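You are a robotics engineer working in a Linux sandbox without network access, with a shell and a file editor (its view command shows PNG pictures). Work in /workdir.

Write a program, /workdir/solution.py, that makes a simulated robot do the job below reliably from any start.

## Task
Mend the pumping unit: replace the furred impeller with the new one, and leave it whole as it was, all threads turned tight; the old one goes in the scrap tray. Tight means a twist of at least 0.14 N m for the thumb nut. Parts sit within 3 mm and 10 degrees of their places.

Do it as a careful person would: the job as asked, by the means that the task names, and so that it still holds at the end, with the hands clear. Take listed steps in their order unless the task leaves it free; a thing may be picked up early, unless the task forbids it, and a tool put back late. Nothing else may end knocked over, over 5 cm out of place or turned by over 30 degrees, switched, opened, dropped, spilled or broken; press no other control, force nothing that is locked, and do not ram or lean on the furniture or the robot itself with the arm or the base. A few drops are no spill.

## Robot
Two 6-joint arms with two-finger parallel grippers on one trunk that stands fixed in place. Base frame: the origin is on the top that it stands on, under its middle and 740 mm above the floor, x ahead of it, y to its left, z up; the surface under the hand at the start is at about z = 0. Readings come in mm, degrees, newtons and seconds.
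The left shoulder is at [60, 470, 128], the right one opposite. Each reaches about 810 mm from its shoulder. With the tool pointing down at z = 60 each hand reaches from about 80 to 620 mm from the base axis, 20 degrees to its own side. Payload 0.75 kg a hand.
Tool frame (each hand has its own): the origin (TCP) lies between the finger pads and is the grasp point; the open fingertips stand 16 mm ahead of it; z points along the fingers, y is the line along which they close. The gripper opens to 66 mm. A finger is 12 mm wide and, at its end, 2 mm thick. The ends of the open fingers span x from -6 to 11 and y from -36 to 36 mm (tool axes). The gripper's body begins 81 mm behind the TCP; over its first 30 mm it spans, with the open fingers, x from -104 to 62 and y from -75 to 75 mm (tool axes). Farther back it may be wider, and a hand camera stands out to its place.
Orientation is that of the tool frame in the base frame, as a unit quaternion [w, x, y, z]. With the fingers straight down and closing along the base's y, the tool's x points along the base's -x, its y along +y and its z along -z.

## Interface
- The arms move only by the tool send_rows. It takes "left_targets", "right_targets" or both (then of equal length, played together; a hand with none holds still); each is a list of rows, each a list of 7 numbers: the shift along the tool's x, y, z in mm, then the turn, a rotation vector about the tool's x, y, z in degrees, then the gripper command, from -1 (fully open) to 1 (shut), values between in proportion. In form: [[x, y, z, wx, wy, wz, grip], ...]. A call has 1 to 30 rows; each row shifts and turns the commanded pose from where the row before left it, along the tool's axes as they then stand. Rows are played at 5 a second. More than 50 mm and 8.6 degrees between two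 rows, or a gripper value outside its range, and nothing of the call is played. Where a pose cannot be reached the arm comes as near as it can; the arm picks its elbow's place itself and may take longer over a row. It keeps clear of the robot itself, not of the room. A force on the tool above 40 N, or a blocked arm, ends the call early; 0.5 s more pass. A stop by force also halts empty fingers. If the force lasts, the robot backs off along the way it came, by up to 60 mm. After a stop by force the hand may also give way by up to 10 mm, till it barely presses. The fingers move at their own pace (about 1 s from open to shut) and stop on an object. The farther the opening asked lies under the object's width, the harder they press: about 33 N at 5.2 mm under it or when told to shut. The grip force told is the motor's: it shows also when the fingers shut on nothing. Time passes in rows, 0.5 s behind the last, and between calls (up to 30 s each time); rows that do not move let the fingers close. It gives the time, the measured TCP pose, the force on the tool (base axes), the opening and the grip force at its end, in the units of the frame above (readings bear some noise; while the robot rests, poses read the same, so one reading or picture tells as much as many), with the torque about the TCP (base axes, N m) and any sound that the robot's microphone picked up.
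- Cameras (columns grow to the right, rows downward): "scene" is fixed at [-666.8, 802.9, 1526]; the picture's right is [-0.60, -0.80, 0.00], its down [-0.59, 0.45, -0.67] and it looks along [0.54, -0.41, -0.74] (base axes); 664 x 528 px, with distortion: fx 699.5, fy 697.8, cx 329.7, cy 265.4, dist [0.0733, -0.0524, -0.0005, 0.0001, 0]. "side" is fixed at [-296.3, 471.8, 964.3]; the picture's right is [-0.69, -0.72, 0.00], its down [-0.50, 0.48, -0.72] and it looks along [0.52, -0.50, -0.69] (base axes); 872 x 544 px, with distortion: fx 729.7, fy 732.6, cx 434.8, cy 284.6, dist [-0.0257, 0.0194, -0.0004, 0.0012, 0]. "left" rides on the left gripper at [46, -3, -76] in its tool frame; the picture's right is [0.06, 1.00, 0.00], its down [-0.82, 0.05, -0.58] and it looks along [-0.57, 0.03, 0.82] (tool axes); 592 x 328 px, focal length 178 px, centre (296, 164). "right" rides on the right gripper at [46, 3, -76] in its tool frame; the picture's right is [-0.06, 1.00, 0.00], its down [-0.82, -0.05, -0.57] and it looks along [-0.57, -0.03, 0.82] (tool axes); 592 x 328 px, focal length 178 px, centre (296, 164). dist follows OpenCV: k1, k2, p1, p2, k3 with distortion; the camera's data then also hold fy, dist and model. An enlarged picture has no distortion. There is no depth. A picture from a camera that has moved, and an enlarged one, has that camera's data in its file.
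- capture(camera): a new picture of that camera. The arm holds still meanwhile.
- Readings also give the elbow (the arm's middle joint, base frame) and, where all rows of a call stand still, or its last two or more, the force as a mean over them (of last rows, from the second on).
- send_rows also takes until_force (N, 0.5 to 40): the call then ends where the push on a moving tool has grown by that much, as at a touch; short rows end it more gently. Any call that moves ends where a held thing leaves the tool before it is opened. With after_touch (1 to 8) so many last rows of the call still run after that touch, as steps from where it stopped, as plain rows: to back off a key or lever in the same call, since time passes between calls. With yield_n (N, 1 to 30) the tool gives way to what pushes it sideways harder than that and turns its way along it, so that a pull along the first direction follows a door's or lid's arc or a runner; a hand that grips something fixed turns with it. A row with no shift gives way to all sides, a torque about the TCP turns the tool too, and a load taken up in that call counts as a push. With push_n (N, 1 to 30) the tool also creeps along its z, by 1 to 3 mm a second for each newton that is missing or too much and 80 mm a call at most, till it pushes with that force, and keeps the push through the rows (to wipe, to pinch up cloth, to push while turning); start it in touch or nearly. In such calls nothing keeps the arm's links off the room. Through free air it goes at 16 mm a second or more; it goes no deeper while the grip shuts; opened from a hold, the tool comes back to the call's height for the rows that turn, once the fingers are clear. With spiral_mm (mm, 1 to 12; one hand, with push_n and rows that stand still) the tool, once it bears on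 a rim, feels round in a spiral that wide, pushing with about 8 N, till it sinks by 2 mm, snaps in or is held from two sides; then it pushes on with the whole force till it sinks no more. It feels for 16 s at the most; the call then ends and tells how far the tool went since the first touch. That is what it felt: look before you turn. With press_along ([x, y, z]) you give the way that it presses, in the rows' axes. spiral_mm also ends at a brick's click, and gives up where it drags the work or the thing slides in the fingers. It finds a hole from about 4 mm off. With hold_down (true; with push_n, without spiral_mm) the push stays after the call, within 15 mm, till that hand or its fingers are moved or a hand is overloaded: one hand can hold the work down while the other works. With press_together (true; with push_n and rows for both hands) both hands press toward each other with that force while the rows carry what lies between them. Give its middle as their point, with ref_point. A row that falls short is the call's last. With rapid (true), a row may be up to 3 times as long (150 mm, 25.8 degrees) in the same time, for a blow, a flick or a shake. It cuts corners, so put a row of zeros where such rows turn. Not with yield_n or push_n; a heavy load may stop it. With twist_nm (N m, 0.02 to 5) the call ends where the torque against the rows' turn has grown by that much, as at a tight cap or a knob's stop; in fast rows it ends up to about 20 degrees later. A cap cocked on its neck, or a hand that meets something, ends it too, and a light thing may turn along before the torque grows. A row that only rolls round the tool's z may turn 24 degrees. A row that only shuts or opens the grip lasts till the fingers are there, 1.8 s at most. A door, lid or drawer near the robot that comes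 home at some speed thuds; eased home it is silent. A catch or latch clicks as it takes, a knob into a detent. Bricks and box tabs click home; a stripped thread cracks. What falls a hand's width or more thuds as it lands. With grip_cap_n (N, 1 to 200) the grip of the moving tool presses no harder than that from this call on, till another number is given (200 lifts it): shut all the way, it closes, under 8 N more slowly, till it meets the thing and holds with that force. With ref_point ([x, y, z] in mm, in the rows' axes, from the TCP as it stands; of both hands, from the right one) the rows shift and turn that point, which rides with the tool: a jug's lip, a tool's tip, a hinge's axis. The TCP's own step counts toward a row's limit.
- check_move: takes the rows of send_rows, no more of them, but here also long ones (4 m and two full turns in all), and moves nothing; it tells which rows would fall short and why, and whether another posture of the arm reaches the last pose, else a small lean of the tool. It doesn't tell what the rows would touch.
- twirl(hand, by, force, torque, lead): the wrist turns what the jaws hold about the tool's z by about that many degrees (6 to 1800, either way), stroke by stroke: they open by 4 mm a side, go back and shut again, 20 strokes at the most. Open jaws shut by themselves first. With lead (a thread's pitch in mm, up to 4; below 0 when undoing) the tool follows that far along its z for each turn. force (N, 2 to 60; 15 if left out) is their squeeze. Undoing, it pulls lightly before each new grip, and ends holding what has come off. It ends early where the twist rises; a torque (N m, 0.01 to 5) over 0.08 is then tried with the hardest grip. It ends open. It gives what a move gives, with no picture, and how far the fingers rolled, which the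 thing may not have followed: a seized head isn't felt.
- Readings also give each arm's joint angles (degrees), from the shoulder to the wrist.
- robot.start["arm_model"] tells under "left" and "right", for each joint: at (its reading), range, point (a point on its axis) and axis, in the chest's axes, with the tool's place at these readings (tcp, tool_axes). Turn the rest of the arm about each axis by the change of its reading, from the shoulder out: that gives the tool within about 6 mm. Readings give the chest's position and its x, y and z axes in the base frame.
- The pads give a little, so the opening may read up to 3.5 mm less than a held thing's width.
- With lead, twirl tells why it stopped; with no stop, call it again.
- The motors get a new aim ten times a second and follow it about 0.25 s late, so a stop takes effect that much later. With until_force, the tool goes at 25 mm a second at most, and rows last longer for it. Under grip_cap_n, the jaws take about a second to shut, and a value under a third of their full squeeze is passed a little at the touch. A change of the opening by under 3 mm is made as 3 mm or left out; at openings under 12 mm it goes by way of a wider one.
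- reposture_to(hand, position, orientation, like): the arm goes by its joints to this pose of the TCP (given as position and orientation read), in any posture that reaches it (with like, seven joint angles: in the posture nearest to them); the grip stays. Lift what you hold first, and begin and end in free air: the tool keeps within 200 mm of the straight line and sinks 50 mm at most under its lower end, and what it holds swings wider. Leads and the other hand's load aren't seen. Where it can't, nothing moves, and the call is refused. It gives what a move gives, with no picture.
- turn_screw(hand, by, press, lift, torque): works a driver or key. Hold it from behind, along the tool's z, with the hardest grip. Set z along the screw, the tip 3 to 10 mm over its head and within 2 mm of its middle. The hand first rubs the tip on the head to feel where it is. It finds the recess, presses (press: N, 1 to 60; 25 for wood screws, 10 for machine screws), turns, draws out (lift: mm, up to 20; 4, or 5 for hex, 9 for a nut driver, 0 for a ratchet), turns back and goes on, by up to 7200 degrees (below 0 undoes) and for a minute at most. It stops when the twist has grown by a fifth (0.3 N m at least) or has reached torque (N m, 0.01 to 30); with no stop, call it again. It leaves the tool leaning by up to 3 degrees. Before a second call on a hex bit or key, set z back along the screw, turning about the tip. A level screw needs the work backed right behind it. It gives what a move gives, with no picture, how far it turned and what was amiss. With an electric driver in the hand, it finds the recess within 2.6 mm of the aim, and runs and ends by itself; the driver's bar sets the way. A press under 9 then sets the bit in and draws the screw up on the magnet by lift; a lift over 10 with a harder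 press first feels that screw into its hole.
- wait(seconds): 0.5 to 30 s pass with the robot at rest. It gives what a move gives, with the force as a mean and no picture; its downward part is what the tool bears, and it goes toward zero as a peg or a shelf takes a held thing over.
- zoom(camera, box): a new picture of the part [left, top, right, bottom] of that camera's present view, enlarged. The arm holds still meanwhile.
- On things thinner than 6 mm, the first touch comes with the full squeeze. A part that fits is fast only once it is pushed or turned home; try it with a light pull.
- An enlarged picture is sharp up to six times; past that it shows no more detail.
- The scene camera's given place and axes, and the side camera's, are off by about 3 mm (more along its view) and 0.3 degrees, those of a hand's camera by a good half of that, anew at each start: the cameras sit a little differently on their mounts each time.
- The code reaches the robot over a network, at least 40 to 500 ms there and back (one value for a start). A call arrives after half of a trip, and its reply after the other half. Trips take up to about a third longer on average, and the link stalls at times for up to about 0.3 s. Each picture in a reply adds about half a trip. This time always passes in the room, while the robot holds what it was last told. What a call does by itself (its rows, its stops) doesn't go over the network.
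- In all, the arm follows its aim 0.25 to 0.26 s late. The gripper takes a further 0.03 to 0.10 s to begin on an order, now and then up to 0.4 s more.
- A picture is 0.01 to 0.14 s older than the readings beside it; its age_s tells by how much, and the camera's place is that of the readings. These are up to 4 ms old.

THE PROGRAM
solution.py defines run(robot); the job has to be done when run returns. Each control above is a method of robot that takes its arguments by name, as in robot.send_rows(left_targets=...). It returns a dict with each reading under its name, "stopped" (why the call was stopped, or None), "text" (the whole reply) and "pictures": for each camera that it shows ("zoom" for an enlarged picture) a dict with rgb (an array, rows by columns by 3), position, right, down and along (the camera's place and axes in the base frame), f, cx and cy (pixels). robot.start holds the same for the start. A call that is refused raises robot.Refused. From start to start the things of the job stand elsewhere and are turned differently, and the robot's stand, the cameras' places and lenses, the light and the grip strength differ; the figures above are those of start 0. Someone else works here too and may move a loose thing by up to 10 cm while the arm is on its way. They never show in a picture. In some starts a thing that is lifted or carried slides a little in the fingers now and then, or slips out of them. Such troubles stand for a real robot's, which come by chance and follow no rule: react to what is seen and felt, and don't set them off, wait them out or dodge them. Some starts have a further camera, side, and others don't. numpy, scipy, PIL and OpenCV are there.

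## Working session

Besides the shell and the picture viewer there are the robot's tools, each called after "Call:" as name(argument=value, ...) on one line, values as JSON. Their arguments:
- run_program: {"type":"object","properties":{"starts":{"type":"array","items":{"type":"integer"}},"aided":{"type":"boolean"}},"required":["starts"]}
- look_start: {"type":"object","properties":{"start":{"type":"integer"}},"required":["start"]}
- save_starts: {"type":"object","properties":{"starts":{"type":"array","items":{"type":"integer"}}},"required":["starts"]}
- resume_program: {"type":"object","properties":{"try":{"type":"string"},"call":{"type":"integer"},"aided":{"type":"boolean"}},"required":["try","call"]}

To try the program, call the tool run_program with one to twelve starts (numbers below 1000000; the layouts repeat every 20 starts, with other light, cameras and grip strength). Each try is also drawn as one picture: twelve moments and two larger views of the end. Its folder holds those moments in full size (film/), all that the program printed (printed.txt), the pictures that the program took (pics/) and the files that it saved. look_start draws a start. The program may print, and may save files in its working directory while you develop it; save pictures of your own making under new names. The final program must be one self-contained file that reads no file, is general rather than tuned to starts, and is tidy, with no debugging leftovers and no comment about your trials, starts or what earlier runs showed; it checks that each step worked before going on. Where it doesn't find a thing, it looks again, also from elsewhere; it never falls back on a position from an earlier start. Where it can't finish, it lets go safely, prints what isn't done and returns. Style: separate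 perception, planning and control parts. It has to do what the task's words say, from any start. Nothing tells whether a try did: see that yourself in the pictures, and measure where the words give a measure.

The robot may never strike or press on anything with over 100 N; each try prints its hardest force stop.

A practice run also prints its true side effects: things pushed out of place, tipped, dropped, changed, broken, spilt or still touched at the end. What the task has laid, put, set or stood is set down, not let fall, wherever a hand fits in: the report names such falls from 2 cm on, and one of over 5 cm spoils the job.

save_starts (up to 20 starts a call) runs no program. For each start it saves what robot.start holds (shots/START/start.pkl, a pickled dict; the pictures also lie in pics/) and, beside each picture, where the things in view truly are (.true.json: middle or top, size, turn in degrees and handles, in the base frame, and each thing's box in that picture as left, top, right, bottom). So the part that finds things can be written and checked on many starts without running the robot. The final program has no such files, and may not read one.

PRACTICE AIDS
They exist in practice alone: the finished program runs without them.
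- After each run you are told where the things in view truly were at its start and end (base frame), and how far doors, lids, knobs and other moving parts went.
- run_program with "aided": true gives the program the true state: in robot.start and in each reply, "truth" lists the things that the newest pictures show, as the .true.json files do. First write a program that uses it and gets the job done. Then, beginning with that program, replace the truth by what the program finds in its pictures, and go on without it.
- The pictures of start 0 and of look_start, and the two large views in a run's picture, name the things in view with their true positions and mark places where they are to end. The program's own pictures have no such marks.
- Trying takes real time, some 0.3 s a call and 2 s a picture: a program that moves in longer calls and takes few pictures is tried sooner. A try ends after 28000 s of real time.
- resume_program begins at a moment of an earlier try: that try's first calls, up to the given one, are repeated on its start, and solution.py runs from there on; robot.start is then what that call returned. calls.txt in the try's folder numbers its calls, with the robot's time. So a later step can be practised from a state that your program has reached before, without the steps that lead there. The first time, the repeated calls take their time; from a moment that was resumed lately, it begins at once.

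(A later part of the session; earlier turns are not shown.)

```bash
cd /workdir && cat src/d_finding.py src/e_planning.py; cat dev/hooks.py dev/build.sh dev/t9.py
```

```text
# ----------------------------------------------------------------------------
# Perception: finding and measuring things
# ----------------------------------------------------------------------------

TABLE_XS, TABLE_YS = (0.0, 560.0), (-520.0, 520.0)


def table_places(step):
    return level_grid(np.arange(*TABLE_XS, step), np.arange(*TABLE_YS, step))


def likely_places(views, thing, places, count=1, least=0.45):
    """Those of the places at which the views best show a round patch like the thing."""
    places = places.reshape(-1, 3)
    outline = circle(thing.radius, thing.rim, thing.colour, 16)
    poses = np.tile(np.eye(4), (len(places), 1, 1))
    poses[:, :3, 3] = places
    scores = np.array([pose_scores(view, outline, poses, 0.36 * thing.radius) for view in views])
    merit = np.where(scores.max(0) > least, (np.maximum(scores, 0) ** 2).sum(0), 0)
    found = []
    while len(found) < count and merit.max() > 0:
        found.append(places[merit.argmax()])
        merit[level_distance(places, found[-1]) < thing.radius] = 0
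    return found


def measure_mount(view, opening):
    """The camera's true pose in the tool frame, from the fingers in a view posed in that frame."""
    fit = fit_model(view, partial(finger_edges, opening), np.eye(4), [3, 3, 3, 0.01, 0.01, 0.01], [8, 5, 3, 1.5, 1])
    return inverse(fit.pose) @ view.pose if fit.good else view.pose


def measure_pump(view, guess, turn=6.0):
    """The whole pump, in a picture whose camera may be some degrees off."""
    plate = 188.0
    top = measure(view, partial(raised, strainer_edges, 134), guess, [12, 12, 6, 0.5, 0.5, 0.1], 5, plate).pose
    turns = itertools.product(steps_within(8, 1.6), steps_within(8, 1.6), steps_within(turn, min(6, turn / 2)))
    starts = best_poses(view, whole_pump_edges, top, [(0, 0, 0, *turn) for turn in turns], 7, plate, 3)
    fits = [fit_model(view, whole_pump_edges, start, [8, 8, 6, 4, 4, 4], [7, 4, 2, 1], plate) for start in starts]
    return max(fits, key=lambda fit: fit.count * fit.share)


def find_pump(view):
    """The whole pump's pose in any picture that shows it well, or None."""
    strainer = make_things()[0]
    for place in likely_places([view], strainer, table_places(10) + UP * strainer.seat, count=2):
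        fit = measure_pump(view, upright(place - UP * strainer.seat), turn=90)
        if fit.share > 0.7 and fit.count > 70:
            return fit.pose
    return None


def stood_up(pump, eye):
    """The pump upright on the table, with its top on the same line of sight."""
    ray = transform(pump, UP * PUMP_TOP) - eye
    top = eye + ray * (PUMP_TOP - eye[2]) / ray[2]
    return upright(top - UP * PUMP_TOP, yaw_of(pump))


def measure_part(view, part, guess, shift, tilt, model=None):
    """A part near the guess. Only a square hole shows how it is turned."""
    slack = [*shift, *tilt, 0.01]
    return measure(view, model or part.model, guess, slack, 2.0, part.height / 2)


def measure_key(view, part, fit):
    """The fit of a keyed part again, with its square hole."""
    changes = itertools.product(steps_within(1, 0.5), steps_within(1, 0.5), [0], [0], [0], steps_within(45, 5))
    start = best_poses(view, square_hole_edges, fit.pose, changes, 1.0, part.height)[0]
    start = nudged(fit.pose, [0, 0, 0, 0, 0, yaw_of(inverse(fit.pose) @ start)])

    def model(eye):
        return part.model(eye) + square_hole_edges(eye)

    keyed = fit_model(view, model, start, [1, 1, 1, 1, 1, 5], [1.2, 0.8, 0.6], part.height / 2)
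    contrast = match_edges(view, keyed.pose, square_hole_edges(None), 0.6)[2]
    return keyed if np.mean(np.nan_to_num(contrast) > 0.03) > 0.6 else Fit(fit.pose)


def measure_tray(view, tray, guess):
    changes = itertools.product(steps_within(24, 8), steps_within(24, 8), [0], [0], [0], steps_within(90, 10))
    starts = best_poses(view, tray.model, guess, changes, 10, count=3)
    fits = [fit_model(view, tray.model, start, [10, 10, 2, 0.3, 0.3, 8], [10, 6, 4, 2]) for start in starts]
    return max(fits, key=lambda fit: fit.count * fit.share)


def measure_on_table(view, thing, guess):
    """A thing that should stand on the table within a centimetre or so of the guess."""
    if isinstance(thing, Tray):
        return measure_tray(view, thing, guess)
    fit = measure_part(view, thing, guess, [5, 5, 1.5], [0.5, 0.5])
    return measure_key(view, thing, fit) if thing.keyed and fit.good else fit


def measure_held(view, part, guess, tool):
    """A part between the fingers, where it may have slid or swung in their plane."""
    turn = upright((0, 0, 0), yaw_of(tool) - yaw_of(guess))
    fit = measure_part(view, part, guess @ turn, [2, 0.7, 1.5], [1, 3])
    fit.pose = fit.pose @ inverse(turn)
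    return measure_key(view, part, fit) if part.keyed and fit.good else fit


def bare_table(views, places):
    """Which of a 2-D array of places some view shows as bare table."""
    bare = np.zeros(places.shape[:2], bool)
    for view in views:
        shades = view.shades(places)
        grey = (np.abs(shades[..., 1]) < 0.13) & (np.abs(shades[..., 2]) < 0.06)
        if grey.sum() > 200:
            light = shades[..., 0] - np.median(shades[..., 0][grey])
            bare |= ndimage.binary_opening(grey & (light > -0.45) & (light < 0.25), np.ones((3, 3)))
    return bare


def calibrated(kinematics, sightings, pump):
    """The arm's model, corrected so that the pump lies where the hand's camera saw it.

    A sighting is the joints' readings and the pump's pose in the tool frame.
    """
    lift = make_pose(UP * PUMP_TOP)
    usual = np.array([15, 15, 5, 2, 0.7, 0.7, 2, 2, 3])

    def misses(errors):
        arm = kinematics.corrected(errors[:3], errors[3:])
        rows = [errors / usual]
        for joints, seen in sightings:
            doubt = np.linalg.norm((seen @ lift)[:3, 3]) / 200 + 0.3
            rows.append(difference(arm.forward(joints) @ seen @ lift, pump @ lift) / np.repeat([doubt, 0.2], 3))
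        return np.concatenate(rows)

    errors = least_squares(misses, np.zeros(9), x_scale=usual).x
    return kinematics.corrected(errors[:3], errors[3:])


# ----------------------------------------------------------------------------
# Planning: room on the table, and ways to hold the hand
# ----------------------------------------------------------------------------

PUMP_SLABS = [(65, 95, 0, 20), (42, 72, 0, 56), (0, 0, 51, 134), (0, 62, 9, 150), (0, 0, 46, 203)]
MAST_SLABS = [(0, 0, 62, 70), (0, 0, 35, 600)]
UNKNOWN_HEIGHT = 270.0
LOOKOUT_HEIGHT = 305.0


def slab_distance(points, pose, slab):
    half_x, half_y, rounding, height = slab
    local = transform(inverse(pose), points)
    level = np.linalg.norm(np.maximum(np.abs(local[..., :2]) - [half_x, half_y], 0), axis=-1) - rounding
    return np.hypot(np.maximum(level, 0), np.maximum(local[..., 2] - height, 0))


def slab_corners(pose, slab):
    half_x, half_y, rounding, height = slab
    rings = [circle(rounding, z, LIGHT, 12, (x, y)).points
             for x in (-half_x, half_x) for y in (-half_y, half_y) for z in (0, height)]
    return transform(pose, np.vstack(rings))


def arm_spheres(kinematics, joints, opening):
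    """Middles and radii of balls that fill the hand and the forearm."""
    balls = [(50, 0, -78, 14), (-55, 0, -112, 25), (-80, 0, -105, 27), (0, 0, -140, 35), (0, 0, -190, 40)]
    for side in (1, -1):
        balls += [(3, side * (opening / 2 + out), z, radius) for out, z, radius in ((4, 10, 8), (10, -20, 18), (12, -55, 22))]
        balls += [(0, side * y, -92, 22) for y in (18, 55)]
    balls = np.array(balls, float)
    tool, points, _ = kinematics.chain(joints)
    forearm = points[4] + np.outer([0.2, 0.4, 0.6], points[2] - points[4])
    return np.vstack([transform(tool, balls[:, :3]), forearm]), np.r_[balls[:, 3], 45, 45, 45]


def lookout(kinematics, target, stand_off=0.0, height=LOOKOUT_HEIGHT, farthest=500.0):
    """A pose of the hand short of the target, as seen from the shoulder."""
    yaw = kinematics.outward_yaw(target)
    distance = np.clip(level_distance(target, kinematics.shoulder) - stand_off, 200, farthest)
    return pointing_down(kinematics.shoulder * [1, 1, 0] + heading(yaw) * distance + UP * height, yaw)


class Table:
    """What stands on the table: the pump, the mast, the loose things, and whatever else isn't bare."""

    STEP = 5.0

    def __init__(self, pump, things):
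        self.pump, self.things = pump, things
        self.places = table_places(self.STEP)
        self.bare = np.zeros(self.places.shape[:2], bool)
        self.room = np.zeros(self.places.shape[:2])

    def fixtures(self):
        return [(self.pump, slab) for slab in PUMP_SLABS] + [(np.eye(4), slab) for slab in MAST_SLABS]

    def solids(self, but=()):
        loose = [thing for thing in self.things if thing not in but and thing.lies_about]
        return self.fixtures() + [(thing.pose, slab) for thing in loose for slab in thing.slabs()]

    def masked(self, view):
        """The view, with what the pump and the mast hide marked as hidden."""
        view = copy.copy(view)
        view.blocked = view.blocked.copy()
        for pose, (half_x, half_y, rounding, height) in self.fixtures():
            view.block(slab_corners(pose, (half_x, half_y, rounding, min(height, view.eye[2] - 60))))
        return view

    def learn(self, views):
        self.bare |= bare_table([self.masked(view) for view in views], self.places)
        known = self.clearance(self.places) < 30
        self.room = ndimage.distance_transform_edt(np.pad(self.bare | known, 1))[1:-1, 1:-1] * self.STEP

    def clearance(self, points, but=()):
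        return np.min([slab_distance(points, *solid) for solid in self.solids(but)], axis=0)

    def unknown_clearance(self, points):
        cells = np.moveaxis(points[..., :2] - self.places[0, 0, :2], -1, 0) / self.STEP
        level = ndimage.map_coordinates(self.room, cells, order=1, mode="nearest")
        return np.hypot(level, np.maximum(points[..., 2] - UNKNOWN_HEIGHT, 0))

    def open_places(self, thing):
        """Where a thing may stand."""
        places = table_places(max(4.0, thing.radius / 4)).reshape(-1, 3)
        return places[self.clearance(places, but=self.things) > 0.7 * thing.radius]

    def best_hand(self, kinematics, tools, opening, but):
        """Of these poses of the tool, the one with most room round the arm; None if none has any."""
        best, best_merit = None, -np.inf
        for tool in tools:
            joints = kinematics.reaching(tool)
            if joints is None or kinematics.spare_reach(shifted(tool, UP * 50)) < 10:
                continue
            middles, radii = arm_spheres(kinematics, joints, opening)
            room = np.min(self.clearance(middles, but) - radii)
            doubtful = np.min(self.unknown_clearance(middles) - radii)
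            merit = min(room, 25) + 0.3 * min(doubtful, 25) - 0.04 * abs(joints[5]) - 0.4 * tilt_of(tool)
            if room > 6 and merit > best_merit:
                best, best_merit = tool, merit
        return best

    def best_grasp(self, kinematics, part, leans=(0,), pose=None):
        """A grasp of the part; on an impeller the fingers go between the vanes if they can."""
        pose = part.pose if pose is None else pose
        for yaws in ([range(45, 360, 90)] if part.keyed else []) + [range(0, 360, 15)]:
            tools = [part.grasp(yaw_of(pose) + yaw, lean, pose) for yaw in yaws for lean in leans]
            tool = self.best_hand(kinematics, tools, part.gape, [part])
            if tool is not None:
                return tool
        return None

    def best_release(self, kinematics, part, hold, place, container=None):
        """The pose in which to leave the held part at this place."""
        tools = [upright(place, yaw) @ inverse(hold) for yaw in range(0, 360, 15)]
        tool = self.best_hand(kinematics, tools, part.gape, [part, container])
        return None if tool is None else tool @ hold

    def free_spots(self, part, arms):
        """Bare places where each of these arms can grip the part, the handiest first."""
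        places = self.places[::3, ::3].reshape(-1, 3)
        room = np.minimum(self.clearance(places, [part]), self.unknown_clearance(places)) - part.radius
        reach = np.array([level_distance(places, arm.shoulder) for arm in arms])
        cost = (level_distance(places, self.pump[:3, 3]) + 0.8 * reach.max(0) + 3 * np.maximum(0, 260 - reach.min(0))
                + 8 * np.maximum(0, max(30, 75 - part.radius) - room))
        cost[(room < 15) | (reach.max(0) > 580)] = np.inf
        while np.isfinite(cost.min()):
            place = places[cost.argmin()]
            cost[level_distance(places, place) < 25] = np.inf
            if all(self.best_grasp(arm, part, pose=upright(place)) is not None for arm in arms):
                yield place


# ---- development hooks (not part of the final program) ----
import pickle, time, traceback, sys, os
np.set_printoptions(precision=1, suppress=True, linewidth=170)
LOG = open('log.txt', 'w'); REC = []; STATE = dict(n=0, t=0, truth={}, depth=0, fits=[])
def log(*a): print(f"{STATE['n']:4d} {STATE['t']:6.1f}", ' ' * STATE['depth'], *a, file=LOG, flush=True)
class Spy:
    def __init__(s, robot): s.r = robot; s.start = robot.start; s.Refused = robot.Refused; s.keep('start', {}, robot.start)
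    def keep(s, name, k, r):
        r2 = dict(r); r2['pictures'] = {c: {**p, 'rgb': cv2.imencode('.png', p['rgb'])[1]} for c, p in r['pictures'].items()}
        REC.append((name, k, r2)); STATE['t'] = r.get('t', STATE['t'])
        if r['pictures']: STATE['truth'] = {t['name']: t for t in r.get('truth', [])}; STATE['pic'] = STATE['n']
    def __getattr__(s, name):
        def call(**k):
            r = getattr(s.r, name)(**k); STATE['n'] += 1; s.keep(name, k, r)
            extra = [l for l in r['text'].split('\n') if not l.startswith(('right_', 'left_', 'chest', 't:', 'left joints', 'right joints'))] if name == 'send_rows' else []
            if extra: log('!!', ' | '.join(extra)[:300])
            return r
        return call
def brief(x):
    if isinstance(x, np.ndarray) and x.shape == (4, 4): return f"<{x[0,3]:.1f} {x[1,3]:.1f} {x[2,3]:.1f} y{yaw_of(x):.1f} t{tilt_of(x):.1f}>"
    if isinstance(x, Fit): return f"{brief(x.pose)} {x.share:.2f}/{x.count}"
    if isinstance(x, Thing): return x.name
    if isinstance(x, Arm): return x.side
    if isinstance(x, (float, np.floating)): return f'{x:.2f}'
    if isinstance(x, (int, str, bool, type(None), np.ndarray, np.bool_)): return str(x)
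    return '.'
def trace(cls, names, after=None):
    for name in names:
        if not hasattr(cls, name): continue
        def wrapper(self, *a, _f=getattr(cls, name), _n=name, **k):
            if not after: log(_n, *map(brief, a)); STATE['depth'] += 1
            try: r = _f(self, *a, **k)
            except Exception as e:
                log(_n, 'raised', repr(e)); raise
            finally:
                if not after: STATE['depth'] -= 1
            if after: log(_n, after(self, a, r))
            return r
        setattr(cls, name, wrapper)
def armstate(arm, a, r):
    e = f"err {-difference(arm.model.within_reach(a[0]), arm.pose)}" if a and isinstance(a[0], np.ndarray) and a[0].shape == (4, 4) else ' '.join(map(brief, a))
    return f"{arm.side[0]} {e} at {brief(arm.pose)} F{arm.force} tw {arm.twist:.2f} o {arm.opening:.1f} q6 {arm.joints[5]:.0f} {'' if r is None else r}"
trace(Arm, ['move', 'centre', 'shut', 'relax', 'roll', 'strain', 'set_opening'], armstate)
trace(Bench, [n for n, f in vars(Bench).items() if callable(f) and n not in ('__init__', 'use', 'arm_for', 'rest')])
trace(Repair, [n for n, f in vars(Repair).items() if callable(f) and n not in ('__init__', 'on_pump', 'outward_yaw', 'home_yaw', 'steps')])
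def true_of(name):
    t = STATE['truth'].get(name)
    return '' if t is None else f"TRUE {t['centre'][:2]} z{t['foot_top_z'][0]} y{t['yaw']} t{t['tilt']}"
def spy_fit(name):
    f = globals()[name]
    def wrapper(view, *a, **k):
        STATE['in'] = STATE.get('in', 0) + 1
        try: r = f(view, *a, **k)
        finally: STATE['in'] -= 1
        if not STATE['in']:
            thing = a[0] if a and isinstance(a[0], Thing) else None
            log('*', name, *map(brief, a[:2]), '->', brief(r), true_of(thing.name if thing else 'strainer'))
            STATE['fits'].append(dict(fn=name, n=STATE.get('pic'), cam=view.pose.copy(), f=view.focal, thing=thing and thing.name, args=[x for x in a if isinstance(x, (np.ndarray, list, float))],
                pose=getattr(r, 'pose', r), share=getattr(r, 'share', 1), truth=STATE['truth'], blocked=np.packbits(view.blocked), fingers=STATE.get('fingers')))
        return r
    globals()[name] = wrapper
for _n in [n for n in list(globals()) if n.startswith('measure') and n != 'measure_mount'] + ['find_pump']: spy_fit(_n)
_look = Arm.look
def look(self, *a, **k):
    STATE['fingers'] = (self.pose, self.opening); return _look(self, *a, **k)
Arm.look = look
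_run = run
def run(robot):
    t0 = time.time()
    try: _run(Spy(robot))
    except Exception: log(traceback.format_exc()); print(traceback.format_exc()[-600:])
    finally:
        pickle.dump(dict(rec=REC, fits=STATE['fits']), open('rec.pkl', 'wb'))
        print('calls', STATE['n'], 'sim', STATE['t'], 'real', round(time.time() - t0), 'cpu', round(time.process_time()))
#!/bin/bash
cd /workdir; cat src/*.py > solution.py; [ "$1" = dev ] && cat dev/hooks.py >> solution.py; python3 -m py_compile solution.py && wc -l solution.py
exec(open('/workdir/dev/lib.py').read())
d=load(glob.glob(f'/workdir/runs/{sys.argv[1]}*/rec.pkl')[0]); rec=d['rec']; st=rec[0][2]; h=sys.argv[2]
class R: start={**st,'pictures':{c:{**p,'rgb':cv2.imdecode(p['rgb'],1)} for c,p in st['pictures'].items()}}
a=Arm(R,h); cmd=a.nominal.forward(a.aim); qc=a.aim; rows=[]
for n,(name,k,r) in enumerate(rec):
    if name!='send_rows' or h+'_targets' not in k: continue
    for row in k[h+'_targets']: cmd=nudged(cmd,row[:6])
    qc=a.nominal.solve(cmd,qc); a.aim=qc; q0=a.joints; a.read(r)
    if r['stopped']: cmd=a.nominal.forward(a.joints)
    rows.append(np.r_[n,qc-a.joints,a.joint_torques(),a.joints-q0])
    if int(sys.argv[3])<=n<int(sys.argv[4]): print(n,'lead',qc-a.joints,'tau',a.joint_torques(),'dq',a.joints-q0,'drift',(qc-a.joints-a.GIVE*a.joint_torques())[[1,2,4]])
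np.save('/tmp/lead.npy',rows)
```

```bash
cd /workdir && cat dev/lib.py | head -80; python3 dev/t9.py 030 right 0 130 | cut -c1-190
```

```text
import sys,pickle,glob,json,time
sys.path.insert(0,'/workdir/dev')
for _f in sorted(glob.glob('/workdir/src/*.py')): exec(compile(open(_f).read(),_f,'exec'))
from PIL import Image
np.set_printoptions(precision=2,suppress=True,linewidth=170)
def load(f): return pickle.load(open(f,'rb'))
campose=camera_pose
def toolpose(r,h): return make_pose(r[h+'_position'],Rotation.from_quat(np.roll(r[h+'_orientation'],-1)).as_matrix())
def sheet(ims,cols,width=1900,out='/workdir/pics/m.png'):
    ims=list(ims); h=max(i.shape[0] for i in ims); w=max(i.shape[1] for i in ims)
    ims=[np.pad(i,((0,h-i.shape[0]),(0,w-i.shape[1]),(0,0))) for i in ims]
    while len(ims)%cols: ims.append(np.zeros_like(ims[0]))
    W=np.vstack([np.hstack(ims[i:i+cols]) for i in range(0,len(ims),cols)])
    im=Image.fromarray(W)
    if W.shape[1]>width: im=im.resize((width,int(W.shape[0]*width/W.shape[1])),Image.LANCZOS)
    im.save(out)
def overlay(view,pose,model,reach=1.,scale=1,gain=None,match=True,text=''):
    im=view.raw.astype(np.float32); g=gain or 170/np.percentile(im,80)
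    im=np.clip(im*g,0,255).astype(np.uint8); im[view.blocked>0]=(im[view.blocked>0]*.6+[0,0,60]).astype(np.uint8)
    im=cv2.resize(im,None,fx=scale,fy=scale,interpolation=cv2.INTER_CUBIC)
    if model is not None:
        e=model(transform(inverse(pose),view.eye)) if callable(model) else model; px=view.project(transform(pose,e.points))
        pl,n,c=match_edges(view,pose,e,reach)
        f=lambda p:tuple(int(x) for x in np.clip(((p+.5)*scale-.5)*16,-1e6,1e6))
        tol=np.maximum(1.2,.3*view.focal[0]/np.linalg.norm(transform(pose,e.points)-view.eye,axis=1))
        for p,q,cc,t in zip(px,pl,c,tol):
            if not np.isfinite(cc): continue
            ok=cc>.03
            cv2.circle(im,f(p),20,(255,255,0) if ok and np.linalg.norm(p-q)<t else (255,0,255),-1,cv2.LINE_AA,4)
    if text: cv2.putText(im,text,(4,16),0,.5,(0,0,0),3); cv2.putText(im,text,(4,16),0,.5,(0,255,255),1)
    return im
def mount(h):
    s=1 if h=='left' else -1
    return make_pose([46.5,-2.75*s,-75.45],Rotation.from_matrix([[0.06*s,-0.8168,-0.5738],[0.9982,0.0491*s,0.0343*s],[0,-0.5748,0.8183]]).as_matrix())
def block_fingers(v,op,tool):
    for s in (1,-1): v.block(transform(tool,finger_bulk(op,s)),.015)
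def fit_mount(pic,h,op):
    v=View(pic,mount(h))
    f=fit_model(v,partial(finger_edges,op),np.eye(4),[3,3,3,.01,.01,.01],[8,5,3,1.5,1])
    return inverse(f.pose)@mount(h)
def truth0(n):
    T={}
    for f in glob.glob(f'/workdir/shots/{n%20}/**/*.true.json',recursive=True):
        for t in json.load(open(f))['things']: T[t['name']]=t
    return T
def bundle(items,model,G,free,reach=2.,iters=3,slack=(30,30,30,10,10,10),pivot=0,prior=3.):
    """items: list of [view,pose,model]; refines G[free] and the poses in place"""
    for it in range(iters):
        H=np.eye(len(free))/prior**2; g=np.zeros(len(free)); keep=[]; tot=[]
        for item in items:
            v,pose=item[:2]; mdl=item[2] if len(item)>2 else model
            sl=item[3] if len(item)>3 else slack
            eye=transform(inverse(pose),v.eye); e=mdl(eye,G)
            pl,n,c=match_edges(v,pose,e,reach); ok=np.nan_to_num(c)>.04
            if ok.sum()<10: keep.append(None); continue
            res=lambda P,pts:np.sum((v.project(transform(P,pts))-pl)*n,1)[ok]
            r=res(pose,e.points); w=1/(1+(r/(.35*reach+.4))**2)**2; tot+=list(r)
            at=lambda x,pose=pose:nudged(pose,x,pivot)
            Jp=np.array([res(at(s),e.points)-r for s in np.eye(6)*1e-3]).T/1e-3
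            Jg=[]
            for k in free:
                e2=mdl(eye,{**G,k:G[k]+1e-6})
                Jg.append((res(pose,e2.points)-r)/1e-6 if len(e2)==len(e) else 0*r)
            Jg=np.array(Jg).T.reshape(len(r),len(free))
            A=Jp.T@(Jp*w[:,None])+np.diag(np.array(sl,float)**-2); B=Jp.T@(Jg*w[:,None]); a=Jp.T@(w*r)
            Ai=np.linalg.inv(A)
            H+=Jg.T@(Jg*w[:,None])-B.T@Ai@B; g+=Jg.T@(w*r)-B.T@Ai@a; keep.append((Ai,B,a,at))
        dG=-np.linalg.solve(H,g) if free else np.zeros(0)
        for k,x in zip(free,dG): G[k]+=x
        for item,kp in zip(items,keep):
            if kp: Ai,B,a,at=kp; item[1]=at(-Ai@(a+B@dG))
    sd=np.sqrt(np.diag(np.linalg.inv(H)))*.5 if free else []
    print('med|r| %.2f n %d'%(np.median(np.abs(tot)),len(tot)),' '.join(f'{k}={G[k]:.2f}±{s:.2f}' for k,s in zip(free,sd)))
1 lead [ 0.12  0.04  0.07 -0.08 -0.14  0.08] tau [-0.17  0.73 -0.4   0.09  0.19 -0.03] dq [-0.12  0.01 -0.05  0.08  0.14 -0.08] drift [-0.38  0.2  -0.25]
2 lead [ 1.15 -0.57  0.38 -0.38 -0.35  0.95] tau [-0.09 -0.88  1.19  0.08 -0.19 -0.03] dq [-36.8  -13.84  22.1    0.74  -9.15 -36.52] drift [-0.05 -0.   -0.24]
15 lead [-0.25  0.62 -0.52  0.24 -0.2  -0.08] tau [ 0.14  1.24 -1.18 -0.06  0.19  0.01] dq [ 69.98  30.49 -26.49  -1.42  -2.97   1.65] drift [-0.1  -0.14 -0.3 ]
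17 lead [-0.22  0.39 -0.81  0.39 -0.19 -0.3 ] tau [ 0.14  1.1  -1.13 -0.08 -0.2   0.03] dq [  1.06  15.56 -11.39  -1.5   -6.06   0.84] drift [-0.25 -0.45 -0.08]
19 lead [-0.18 -0.25  0.34  0.67 -0.68 -0.25] tau [ 0.24  1.45 -0.8   0.05  0.22 -0.04] dq [ -0.07  13.58 -15.07   0.02   1.32  -0.28] drift [-1.09  0.59 -0.8 ]
21 lead [ 0.36 -0.85  0.35  0.19 -0.15  0.52] tau [-0.22 -1.09  1.31  0.05  0.21 -0.02] dq [-34.04 -41.99  45.82   1.37  -4.17  -1.52] drift [-0.21 -0.07 -0.26]
24 lead [ 0.11  0.02  0.02  0.11 -0.15  0.11] tau [ 0.21  1.35 -0.99 -0.07  0.19  0.03] dq [ 13.76  25.56 -30.18  -1.16   5.02   1.86] drift [-0.77  0.34 -0.25]
27 lead [ 0.11 -0.08  0.19  0.11 -0.22  0.21] tau [-0.03  0.9  -0.19  0.05 -0.19  0.02] dq [ 0.01  0.1  -0.17  0.    0.08 -0.1 ] drift [-0.6   0.26 -0.12]
28 lead [ 0.05 -0.41  0.75  0.34 -0.78  0.08] tau [ 0.07  1.61 -0.18 -0.06  0.19  0.  ] dq [ 20.66  26.83 -30.74  -0.3    4.01  -0.16] drift [-1.34  0.81 -0.88]
29 lead [-0.32 -2.26  0.83  0.57 -0.62 -0.  ] tau [-0.   -1.85  0.8   0.02 -0.19 -0.03] dq [ 0.02 -3.66 13.36  0.1  -9.7  -0.01] drift [-1.19  0.58 -0.52]
30 lead [-0.52 -1.81  0.09  0.54 -0.09 -0.24] tau [-0.21 -1.26  0.25 -0.08  0.17  0.02] dq [-0.03 -0.45  0.75  0.04 -0.04  0.24] drift [-1.08  0.01 -0.18]
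31 lead [-0.35 -1.7   0.03  0.54 -0.55 -0.19] tau [-0.08 -1.32 -0.76  0.06 -0.05 -0.02] dq [-0.38 -0.1   0.06  0.    0.03 -0.06] drift [-0.94  0.28 -0.52]
32 lead [-0.19 -1.66  0.08  0.52 -0.47 -0.25] tau [ 0.01 -1.03 -0.35  0.04 -0.17 -0.02] dq [-0.04 -0.05 -0.05  0.02 -0.48  0.07] drift [-1.06  0.19 -0.38]
33 lead [-0.06 -1.58 -0.28  0.39  0.28 -0.27] tau [ 0.07 -1.46  0.79  0.04 -0.21  0.04] dq [-0.02 -0.08  0.36  0.13 -0.5   0.02] drift [-0.73 -0.53  0.39]
34 lead [-0.2  -1.48 -0.45  0.52  0.13 -0.14] tau [-0.03 -1.69 -0.3  -0.2  -0.25  0.01] dq [ 0.14 -0.1   0.17 -0.12  0.16 -0.13] drift [-0.5  -0.35  0.26]
35 lead [-0.2  -1.48 -0.45  0.52  0.13 -0.14] tau [ 0.24 -2.36 -0.18 -0.25 -0.23  0.  ] dq [0. 0. 0. 0. 0. 0.] drift [-0.11 -0.39  0.25]
36 lead [-0.15 -0.19 -0.25  0.5  -0.28 -0.12] tau [ 0.08  1.55 -0.75 -0.04  0.17 -0.02] dq [-0.05  0.99 -2.93  0.    2.77 -0.04] drift [-1.09 -0.01 -0.37]
37 lead [-0.15 -0.97  1.59  0.55 -1.07  0.01] tau [ 0.21  1.2  -0.2  -0.01 -0.15  0.01] dq [  0.11   4.2  -17.07  -0.11  10.32  -0.08] drift [-1.67  1.65 -0.99]
38 lead [-0.24 -3.52  2.92  0.54 -1.9  -0.04] tau [-0.07 -2.01 -0.36  0.01  0.07 -0.  ] dq [ 0.05 -3.75  1.72  0.02 -3.32  0.05] drift [-2.36  3.03 -1.93]
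39 lead [-0.07 -1.52  0.71  0.41 -0.35  0.04] tau [ 0.1  -1.56  0.97 -0.04 -0.02  0.03] dq [  2.96 -42.08  59.68   0.16 -11.55   2.62] drift [-0.62  0.4  -0.34]
40 lead [-0.18  0.46  0.21  0.47 -0.14 -0.65] tau [ 0.2   1.15  1.14 -0.05 -0.19 -0.02] dq [  0.56   5.23  29.95  -0.25 -34.25   1.18] drift [-0.21 -0.16 -0.04]
42 lead [-0.41  0.73 -0.16  0.73  0.04 -1.06] tau [-0.05  1.24  1.12 -0.   -0.16 -0.04] dq [ 0.03  3.07  3.04 -0.1  -5.54 -0.13] drift [ 0.01 -0.52  0.13]
43 lead [-0.49  1.27  0.12  0.94 -0.68 -1.14] tau [-0.28  5.53  2.    0.15  0.17 -0.01] dq [-0.16  0.46  0.01 -0.01 -0.47 -0.3 ] drift [-1.94 -0.52 -0.77]
44 lead [-0.18 -0.34 -0.47  0.39 -0.2  -0.54] tau [ 0.07 -0.41 -0.61 -0.05  0.08 -0.02] dq [-0.13 -0.   -0.08  0.26  0.34 -0.44] drift [-0.11 -0.28 -0.25]
45 lead [-0.19 -0.34 -0.43  0.39 -0.25 -0.54] tau [ 0.12 -0.44 -0.47 -0.06  0.11 -0.01] dq [ 0.01 -0.   -0.04  0.    0.04  0.  ] drift [-0.09 -0.28 -0.3 ]
46 lead [-0.23 -1.1  -0.8   0.49  0.1  -0.16] tau [ 0.1  -1.46 -1.38  0.06  0.16  0.05] dq [-0.05 -2.83 -3.22  0.06  6.52 -0.79] drift [-0.25 -0.36  0.01]
47 lead [-0.21 -1.02 -0.78  0.31 -0.02 -0.15] tau [ 0.12 -1.33 -1.4   0.07  0.22  0.02] dq [-0.02 -0.07 -0.02  0.18  0.11 -0.01] drift [-0.25 -0.33 -0.13]
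48 lead [-0.35 -1.33  0.31  0.16 -0.7  -0.12] tau [-0.17 -1.19 -1.24  0.07  0.22 -0.03] dq [ -0.09  -5.16 -19.85   0.27  24.93   0.02] drift [-0.65  0.71 -0.82]
49 lead [-0.21 -0.14 -0.23  0.28  0.06 -0.1 ] tau [-0.13  1.66 -0.4   0.07  0.22  0.01] dq [ -3.52  42.1  -58.88  -0.36  15.65  -2.31] drift [-1.1  -0.1  -0.06]
50 lead [-0.1  -2.32  0.42  0.47 -0.36 -0.07] tau [ 0.07 -2.2   0.52  0.07 -0.19  0.02] dq [ 0.14 -0.86  4.26  0.01 -2.82  0.15] drift [-1.04  0.25 -0.26]
51 lead [-0.07 -2.23  0.4   0.52 -0.36 -0.32] tau [ 0.28 -2.17  0.8   0.05 -0.2  -0.02] dq [ 0.11 -2.29  9.17 -0.01 -7.54  0.03] drift [-0.97  0.15 -0.25]
52 lead [-0.03 -2.26  0.74  0.41 -0.61 -0.37] tau [ 0.11 -1.75  0.68  0.1  -0.2   0.02] dq [-0.03 -0.01  0.45  0.16 -0.42 -0.1 ] drift [-1.25  0.52 -0.51]
53 lead [-0.02 -2.31  0.84  0.27 -0.64 -0.28] tau [ 0.08 -1.88  0.76  0.03 -0.23 -0.03] dq [ 0.03 -0.14  0.28 -0.06 -0.24 -0.13] drift [-1.22  0.6  -0.51]
54 lead [-0.16 -1.8   0.38  0.17 -0.21 -0.25] tau [ 0.15 -1.03  0.19 -0.07  0.1   0.  ] dq [ 0.15  0.    0.53  0.06 -0.43  0.17] drift [-1.2   0.32 -0.26]
55 lead [-0.36 -1.74  0.32  0.17 -0.23 -0.26] tau [-0.03 -1.12  0.36 -0.03 -0.   -0.01] dq [ 0.   -0.06  0.06 -0.   -0.    0.  ] drift [-1.08  0.2  -0.23]
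56 lead [-0.38 -1.62  0.18  0.24 -0.27 -0.28] tau [-0.27 -0.97  0.08 -0.06  0.1  -0.01] dq [-0.13 -0.11  0.14 -0.06 -0.12  0.02] drift [-1.06  0.16 -0.33]
57 lead [-0.36 -1.69  0.31  0.33 -0.4  -0.25] tau [-0.2  -1.65 -0.09  0.01 -0.08 -0.04] dq [-0.02  0.06 -0.13 -0.09  0.13 -0.03] drift [-0.73  0.34 -0.36]
58 lead [-0.36 -1.69  0.31  0.33 -0.4  -0.25] tau [-0.22 -1.6  -0.09 -0.06 -0.09 -0.02] dq [0. 0. 0. 0. 0. 0.] drift [-0.76  0.34 -0.35]
59 lead [-0.37 -1.47 -0.22  0.34 -0.18 -0.06] tau [-0.54 -2.89 -3.67  0.13  0.3   0.04] dq [ 0.02  0.99 -1.69 -0.01  1.68 -0.18] drift [ 0.21  0.95 -0.34]
60 lead [-0.39 -2.25  0.68  0.35 -1.18  0.03] tau [-0.52 -1.7  -0.24  0.11 -0.26  0.1 ] dq [ 0.01 -0.01  0.02 -0.   -0.01  0.01] drift [-1.26  0.76 -1.04]
61 lead [-0.43 -2.33  0.39  0.4  -1.01  0.25] tau [-0.49 -1.17  0.72  0.09 -0.4   0.1 ] dq [ 0.01 -0.7   1.2  -0.04 -1.17 -0.12] drift [-1.66  0.16 -0.79]
62 lead [-0.46 -2.7   0.62  0.44 -1.34  0.43] tau [-0.5  -2.09 -0.38  0.14 -0.3   0.12] dq [ 0.    0.   -0.02 -0.    0.02 -0.  ] drift [-1.49  0.74 -1.18]
63 lead [-0.44 -2.85  0.42  0.36 -1.26  0.22] tau [-0.55 -2.65 -0.15  0.31 -0.41  0.09] dq [-0.05 -0.22  0.37  0.12 -0.37  0.39] drift [-1.31  0.47 -1.03]
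64 lead [-0.38 -2.71 -0.22  0.17 -0.71  0.19] tau [-0.81 -3.23 -0.34  0.27 -0.33  0.13] dq [-0.06 -0.37  0.62  0.15 -0.63 -0.03] drift [-0.84 -0.11 -0.53]
65 lead [-0.33 -2.34 -0.05  0.29 -0.42 -0.05] tau [-0.09 -2.01 -1.16 -0.08  0.18  0.  ] dq [-0.01 -0.38 -0.59 -0.25  0.02  0.21] drift [-1.18  0.32 -0.51]
66 lead [-0.12  0.14 -0.48  0.48 -0.13 -0.14] tau [ 0.27  1.49 -0.94 -0.02  0.19 -0.02] dq [ 0.01  0.95 -3.57 -0.07  3.92 -0.37] drift [-0.73 -0.18 -0.23]
67 lead [-0.12  0.65 -1.57  0.42  0.67  0.04] tau [-0.25  1.53 -0.37  0.06  0.16 -0.03] dq [ -0.03   3.66 -15.     0.04  11.11  -0.25] drift [-0.24 -1.45  0.58]
68 lead [-0.15 -1.73  0.4   0.41 -0.5  -0.1 ] tau [ 0.26 -1.64  1.09 -0.04 -0.12  0.03] dq [ 13.73 -25.99  40.07  -0.12 -14.21 103.64] drift [-0.77  0.06 -0.43]
69 lead [-0.06  0.09  0.84  0.54 -0.72 -0.04] tau [-0.04  1.27  1.08 -0.07 -0.21 -0.05] dq [ -0.15   7.29  25.56   0.14 -32.65  -0.31] drift [-0.65  0.5  -0.61]
71 lead [ 0.15  0.21  0.44  0.44 -0.48 -0.28] tau [ 0.14  1.49  1.18  0.    0.   -0.01] dq [ 0.53  2.82  3.16 -0.83 -5.69  1.39] drift [-0.65  0.06 -0.48]
72 lead [ 0.15  0.73  0.35  0.65 -0.95 -0.29] tau [ 0.51  4.29  2.22 -0.16 -0.5  -0.  ] dq [-0.01  0.28  0.16 -0.01 -0.44 -0.22] drift [-1.76 -0.36 -0.68]
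73 lead [ 0.01 -0.98 -0.08  0.48 -0.3  -0.25] tau [-0.23 -0.42  0.6   0.07 -0.02  0.04] dq [ 0.03 -0.06  0.11 -0.01 -0.16  0.04] drift [-0.74 -0.27 -0.28]
74 lead [ 0.08 -0.96 -0.07  0.33 -0.3  -0.1 ] tau [-0.17 -0.55 -0.06  0.05 -0.03  0.02] dq [-0.07 -0.01 -0.    0.14  0.   -0.15] drift [-0.64 -0.06 -0.29]
75 lead [-0.06 -1.69 -0.62  0.64  0.   -0.42] tau [-0.08 -1.76 -1.26  0.07  0.23  0.05] dq [ 0.11 -3.27 -1.77 -0.1   5.28  0.06] drift [-0.67 -0.21 -0.12]
76 lead [ 0.   -1.57 -0.42  0.37 -0.29 -0.21] tau [-0.11 -1.52 -1.03  0.03  0.18  0.01] dq [-0.07 -0.12 -0.19  0.27  0.29 -0.21] drift [-0.69 -0.09 -0.39]
77 lead [-0.27 -1.11 -1.16  0.46  0.09 -0.13] tau [-0.15 -1.2  -1.12  0.09  0.22 -0.02] dq [  0.07  -7.89 -22.84   0.2   30.61  -0.53] drift [-0.41 -0.8  -0.03]
78 lead [-0.42  0.46 -0.93  0.28  0.15 -0.25] tau [-0.13  1.55 -0.53 -0.04  0.2  -0.  ] dq [ -13.94   25.99  -40.82    1.1    14.53 -103.34] drift [-0.44 -0.76  0.04]
79 lead [-0.29 -1.88  0.06  0.15 -0.29 -0.31] tau [-0.02 -2.12  0.62 -0.03 -0.2  -0.02] dq [-0.26 -1.58  7.61 -0.53 -5.23 -0.08] drift [-0.65 -0.14 -0.18]
81 lead [-0.15 -1.81 -0.38  0.28 -0.    0.52] tau [-0.19 -2.34  0.55 -0.   -0.19  0.02] dq [ -0.13  -0.17   0.61  -0.11  -0.44 158.33] drift [-0.45 -0.55  0.1 ]
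82 lead [ 0.08 -1.9   0.1   0.23 -0.5   0.39] tau [-0.12 -2.22  0.72  0.06 -0.21  0.01] dq [ 0.   -1.31  6.42 -0.02 -5.47  0.34] drift [-0.61 -0.13 -0.38]
83 lead [ 0.2  -1.67 -0.22  0.17 -0.29  0.32] tau [ 0.09 -1.77  0.35  0.03 -0.08  0.03] dq [ 0.06 -0.22  0.32  0.06 -0.25  0.07] drift [-0.65 -0.34 -0.25]
84 lead [ 0.15 -1.67 -0.17  0.17 -0.54  0.16] tau [ 0.26 -1.22 -0.41  0.05 -0.03  0.01] dq [ 0.17  0.   -0.06 -0.    0.06  0.17] drift [-0.96 -0.04 -0.52]
85 lead [ 0.05 -1.68 -0.03  0.2  -0.28  0.13] tau [ 0.25 -1.74  0.57  0.01 -0.21  0.02] dq [ 0.02  0.01 -0.14 -0.03 -0.49  0.02] drift [-0.67 -0.21 -0.17]
86 lead [-0.04 -1.54 -0.29  0.16  0.31  0.11] tau [ 0.16 -1.53  0.67 -0.08  0.12  0.  ] dq [ 0.02 -0.14  0.26  0.05 -0.01  0.02] drift [-0.65 -0.5   0.25]
87 lead [-0.05 -0.96 -0.25  0.07  0.29  0.06] tau [ 0.01 -0.72  0.93  0.04  0.1  -0.02] dq [-0.04 -0.15  0.72  0.01 -0.57 -0.34] drift [-0.54 -0.55  0.24]
88 lead [-0.02  0.01 -0.11  0.18 -0.17 -0.1 ] tau [-0.05  1.75 -0.84 -0.06  0.21  0.01] dq [-0.03  0.23 -0.21 -0.18  0.69  0.11] drift [-1.01  0.16 -0.29]
89 lead [ 0.11 -0.05 -0.05  0.25  0.05  0.14] tau [ 0.29  0.96  0.79  0.02 -0.19 -0.04] dq [ 0.07  0.05 -0.06 -0.07 -0.72 -0.24] drift [-0.6  -0.31  0.15]
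90 lead [-0.09 -0.25  0.11  0.45 -0.32 -0.09] tau [ 0.17  1.26  0.19 -0.06  0.21  0.  ] dq [ 0.27  0.2  -0.17 -0.2   0.94  0.23] drift [-0.98  0.05 -0.44]
91 lead [-0.15 -0.26  0.15  0.28 -0.36 -0.04] tau [-0.02  0.96  0.65  0.01 -0.15 -0.  ] dq [-0.07  0.01 -0.03  0.17 -0.43 -0.05] drift [-0.82 -0.06 -0.28]
92 lead [-0.3  -0.24  0.31  0.2  -0.69 -0.06] tau [-0.03  1.45 -0.37  0.06  0.2  -0.04] dq [ 0.02 -0.02 -0.16  0.08  0.65  0.01] drift [-1.07  0.43 -0.8 ]
93 lead [-0.47 -1.43  0.61  0.46 -0.77 -0.15] tau [-0.12 -0.81  0.58 -0.05 -0.2  -0.02] dq [-0.1  -0.    0.72  0.07 -1.12 -0.06] drift [-0.96  0.42 -0.66]
94 lead [-0.37 -1.38 -0.55  0.32  0.12 -0.13] tau [-0.3  -1.77  0.91 -0.05 -0.21 -0.01] dq [-0.22 -0.05  1.16  0.14 -0.55 -0.03] drift [-0.36 -0.84  0.23]
95 lead [-0.31 -1.3  -0.6   0.37 -0.09 -0.13] tau [-0.14 -1.12 -0.78 -0.07  0.11 -0.  ] dq [ 0.01 -0.08  0.04 -0.05 -0.07  0.01] drift [-0.65 -0.35 -0.15]
96 lead [-0.21 -1.17 -0.73  0.35 -0.01 -0.11] tau [-0.06 -1.22 -0.47  0.09 -0.06 -0.04] dq [-0.04 -0.13  0.13  0.02 -0.51 -0.03] drift [-0.46 -0.58  0.02]
97 lead [-0.28 -1.25 -0.51  0.2  -0.21 -0.02] tau [-0.13 -1.12 -0.43  0.06 -0.22  0.01] dq [ 0.08  0.08 -0.22  0.15  0.19 -0.08] drift [-0.6  -0.38 -0.09]
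98 lead [-0.28 -1.25 -0.51  0.2  -0.21 -0.02] tau [-0.35 -1.   -0.11  0.11 -0.17  0.02] dq [0. 0. 0. 0. 0. 0.] drift [-0.67 -0.48 -0.11]
99 lead [-0.33 -1.24 -0.52  0.1  -0.22 -0.17] tau [-0.76 -0.81 -2.24  0.01  0.28 -0.03] dq [  0.03  -0.01  -0.     0.11   0.03 -29.86] drift [-0.76  0.2  -0.37]
100 lead [-0.22 -1.32 -0.37  0.44 -0.22 -0.57] tau [ 0.08 -1.45 -0.28 -0.15 -0.25 -0.04] dq [  -0.09    0.11   -0.31   -0.39    0.13 -289.04] drift [-0.49 -0.28 -0.08]
101 lead [-0.27 -0.2  -0.85  0.27  0.24  0.13] tau [-0.45  1.72  0.07  0.15  0.2  -0.02] dq [-0.04 -0.11  0.18  0.08 -0.16 -0.18] drift [-1.2  -0.87  0.13]
102 lead [-0.26 -0.29 -0.67  0.28 -0.03 -0.01] tau [-0.26  0.04 -0.94  0.02  0.2   0.03] dq [-0.01  0.08 -0.18 -0.    0.26  0.13] drift [-0.31 -0.37 -0.14]
103 lead [-0.2  -0.21 -0.28  0.3   0.2   0.19] tau [ 0.14  0.67  0.46  0.   -0.2  -0.  ] dq [ -0.06  -0.09  -0.36   0.01  -0.24 319.41] drift [-0.59 -0.43  0.31]
104 lead [-0.03  0.02 -0.58  0.27  0.15  0.26] tau [ 0.24  1.46 -0.84 -0.07  0.2   0.02] dq [ 0.    0.08 -1.44 -0.03  2.13  0.11] drift [-0.83 -0.31  0.04]
105 lead [-0.05 -0.41  0.53  0.36 -0.73  0.29] tau [ 0.26  1.67 -0.89 -0.06  0.17  0.05] dq [ 0.16  0.43 -1.12 -0.1   0.48 -0.03] drift [-1.38  0.82 -0.82]
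106 lead [ 0.04 -0.44  0.29  0.27 -0.36  0.31] tau [ 0.23  0.54  0.99 -0.06 -0.16  0.03] dq [-0.03  0.03  0.25  0.1  -0.07 -0.02] drift [-0.76 -0.03 -0.27]
107 lead [-0.08 -0.42  0.23  0.39 -0.52  0.33] tau [ 0.21  1.17 -0.33 -0.07  0.15 -0.01] dq [ 0.17 -0.02  0.05 -0.12  0.53 -0.02] drift [-1.1   0.34 -0.6 ]
108 lead [-0.23 -0.45  0.27  0.38 -0.74  0.31] tau [ 0.09  0.83  0.05  0.04 -0.17 -0.03] dq [ 0.02  0.03 -0.03  0.01 -0.26  0.02] drift [-0.94  0.25 -0.65]
109 lead [-0.34 -2.48  0.97  0.56 -0.8  -0.06] tau [-0.08 -2.    0.86  0.03 -0.21  0.02] dq [-0.03 -0.36  1.17  0.02 -1.58  0.5 ] drift [-1.32  0.69 -0.69]
110 lead [-0.09 -2.09  0.31  0.2  -0.18  0.21] tau [-0.35 -1.73  0.15  0.05  0.2  -0.  ] dq [-0.3  -0.39  0.66  0.36 -0.07 -0.27] drift [-1.09  0.26 -0.29]
111 lead [-0.11 -2.02  0.22  0.34 -0.22  0.28] tau [ 0.14 -1.5   0.22  0.1   0.16 -0.01] dq [ 0.09 -0.07  0.08 -0.14 -0.33 -0.08] drift [-1.15  0.15 -0.3 ]
112 lead [-0.15 -2.04  0.28  0.19 -0.31  0.23] tau [-0.04 -2.05 -0.39 -0.02 -0.21 -0.01] dq [ 0.04  0.02 -0.06  0.15  0.1   0.05] drift [-0.86  0.4  -0.2 ]
113 lead [-0.14 -2.06  0.32  0.19 -0.34  0.24] tau [-0.14 -2.17 -0.37 -0.04 -0.23 -0.  ] dq [-0.01  0.01 -0.04  0.    0.03 -0.01] drift [-0.8   0.43 -0.22]
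114 lead [-0.13 -1.93  0.09  0.33 -0.1  -0.52] tau [ 0.04 -3.25 -1.48  0.02  0.31 -0.03] dq [   0.01   -0.11    0.05   -0.18   -0.08 -319.29] drift [-0.04  0.56 -0.27]
115 lead [-0.18 -0.96  0.04  0.3  -0.26  0.19] tau [ 0.34 -0.2  -1.19  0.    0.3  -0.03] dq [-0.01  0.01 -0.02  0.    0.01 -0.01] drift [-0.84  0.42 -0.42]
116 lead [-0.16 -0.9   0.25  0.3  -0.69  0.22] tau [ 0.12 -0.31 -1.54  0.01  0.19  0.01] dq [-0.02 -0.06 -0.21 -0.    0.43 -0.03] drift [-0.73  0.75 -0.79]
117 lead [-0.14 -0.91  0.23  0.25 -0.42  0.22] tau [ 0.14 -0.05  0.56  0.    0.16  0.02] dq [ -0.03  -0.01   0.05   0.08  -0.28 319.26] drift [-0.88  0.05 -0.51]
118 lead [-0.1   0.48 -0.65  0.29  0.02  0.29] tau [ 0.14  1.54 -0.95 -0.06  0.18  0.  ] dq [ 0.14  0.01 -0.58 -0.26  0.57  0.1 ] drift [-0.42 -0.35 -0.07]
119 lead [-0.2   0.46  0.13  0.31 -0.35 -0.06] tau [ 0.07  1.59  1.11 -0.08 -0.18  0.01] dq [-0.    0.39  0.1   0.19 -0.06  0.35] drift [-0.46 -0.22 -0.25]
120 lead [-0.34  0.17  0.36  0.27 -0.61 -0.43] tau [-0.22  1.53  0.51 -0.03 -0.12 -0.02] dq [ 0.05  0.21 -0.08 -0.16  0.08  0.03] drift [-0.72  0.2  -0.55]
121 lead [-0.33  0.21  0.2   0.27 -0.49 -0.43] tau [-0.05  2.43  0.72 -0.07  0.16 -0.02] dq [-0.   -0.04  0.16  0.   -0.12  0.  ] drift [-1.2  -0.03 -0.57]
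122 lead [-0.33  0.18  0.26  0.27 -0.51 -0.42] tau [-0.32  2.52  0.55 -0.08  0.04 -0.04] dq [-0.01  0.04 -0.06  0.    0.03 -0.01] drift [-1.29  0.08 -0.53]
123 lead [-0.29  0.    0.55  0.4  -0.72 -0.36] tau [-0.26  2.79  1.09  0.07  0.13 -0.05] dq [  -0.02    0.2    -0.47   -0.17    0.36 -320.52] drift [-1.62  0.2  -0.79]
124 lead [-0.25 -0.55  0.16  0.31 -0.54 -0.34] tau [-0.17  0.5  -0.29  0.12  0.08  0.02] dq [ 0.    0.03 -0.05 -0.    0.02  0.  ] drift [-0.84  0.25 -0.58]
125 lead [-0.24 -0.56  0.2   0.31 -0.57 -0.33] tau [-0.1   0.45 -0.29 -0.   -0.08  0.  ] dq [-0.01  0.01 -0.04  0.    0.03 -0.01] drift [-0.82  0.29 -0.53]
126 lead [-0.2  -0.54  0.25  0.15 -0.54  0.42] tau [-0.17  0.32 -0.14  0.06  0.19 -0.01] dq [ -0.05  -0.04  -0.03   0.18  -0.04 319.31] drift [-0.72  0.3  -0.65]
127 lead [-0.12 -1.99 -0.2   0.35 -0.43  0.13] tau [-0.12 -2.15 -0.63  0.04 -0.2  -0.05] dq [-0.   -0.19  0.18  0.04  0.11  0.32] drift [-0.75  0.01 -0.32]
128 lead [-0.2  -2.1   0.18  0.31 -0.81  0.06] tau [-0.21 -2.04 -1.13  0.03 -0.01 -0.02] dq [ 0.07  0.1  -0.37  0.05  0.37  0.07] drift [-0.91  0.54 -0.8 ]
129 lead [-0.2  -2.1   0.18  0.31 -0.81  0.06] tau [-0.02 -1.72 -0.85  0.02  0.04  0.02] dq [0. 0. 0. 0. 0. 0.] drift [-1.1   0.45 -0.83]
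```

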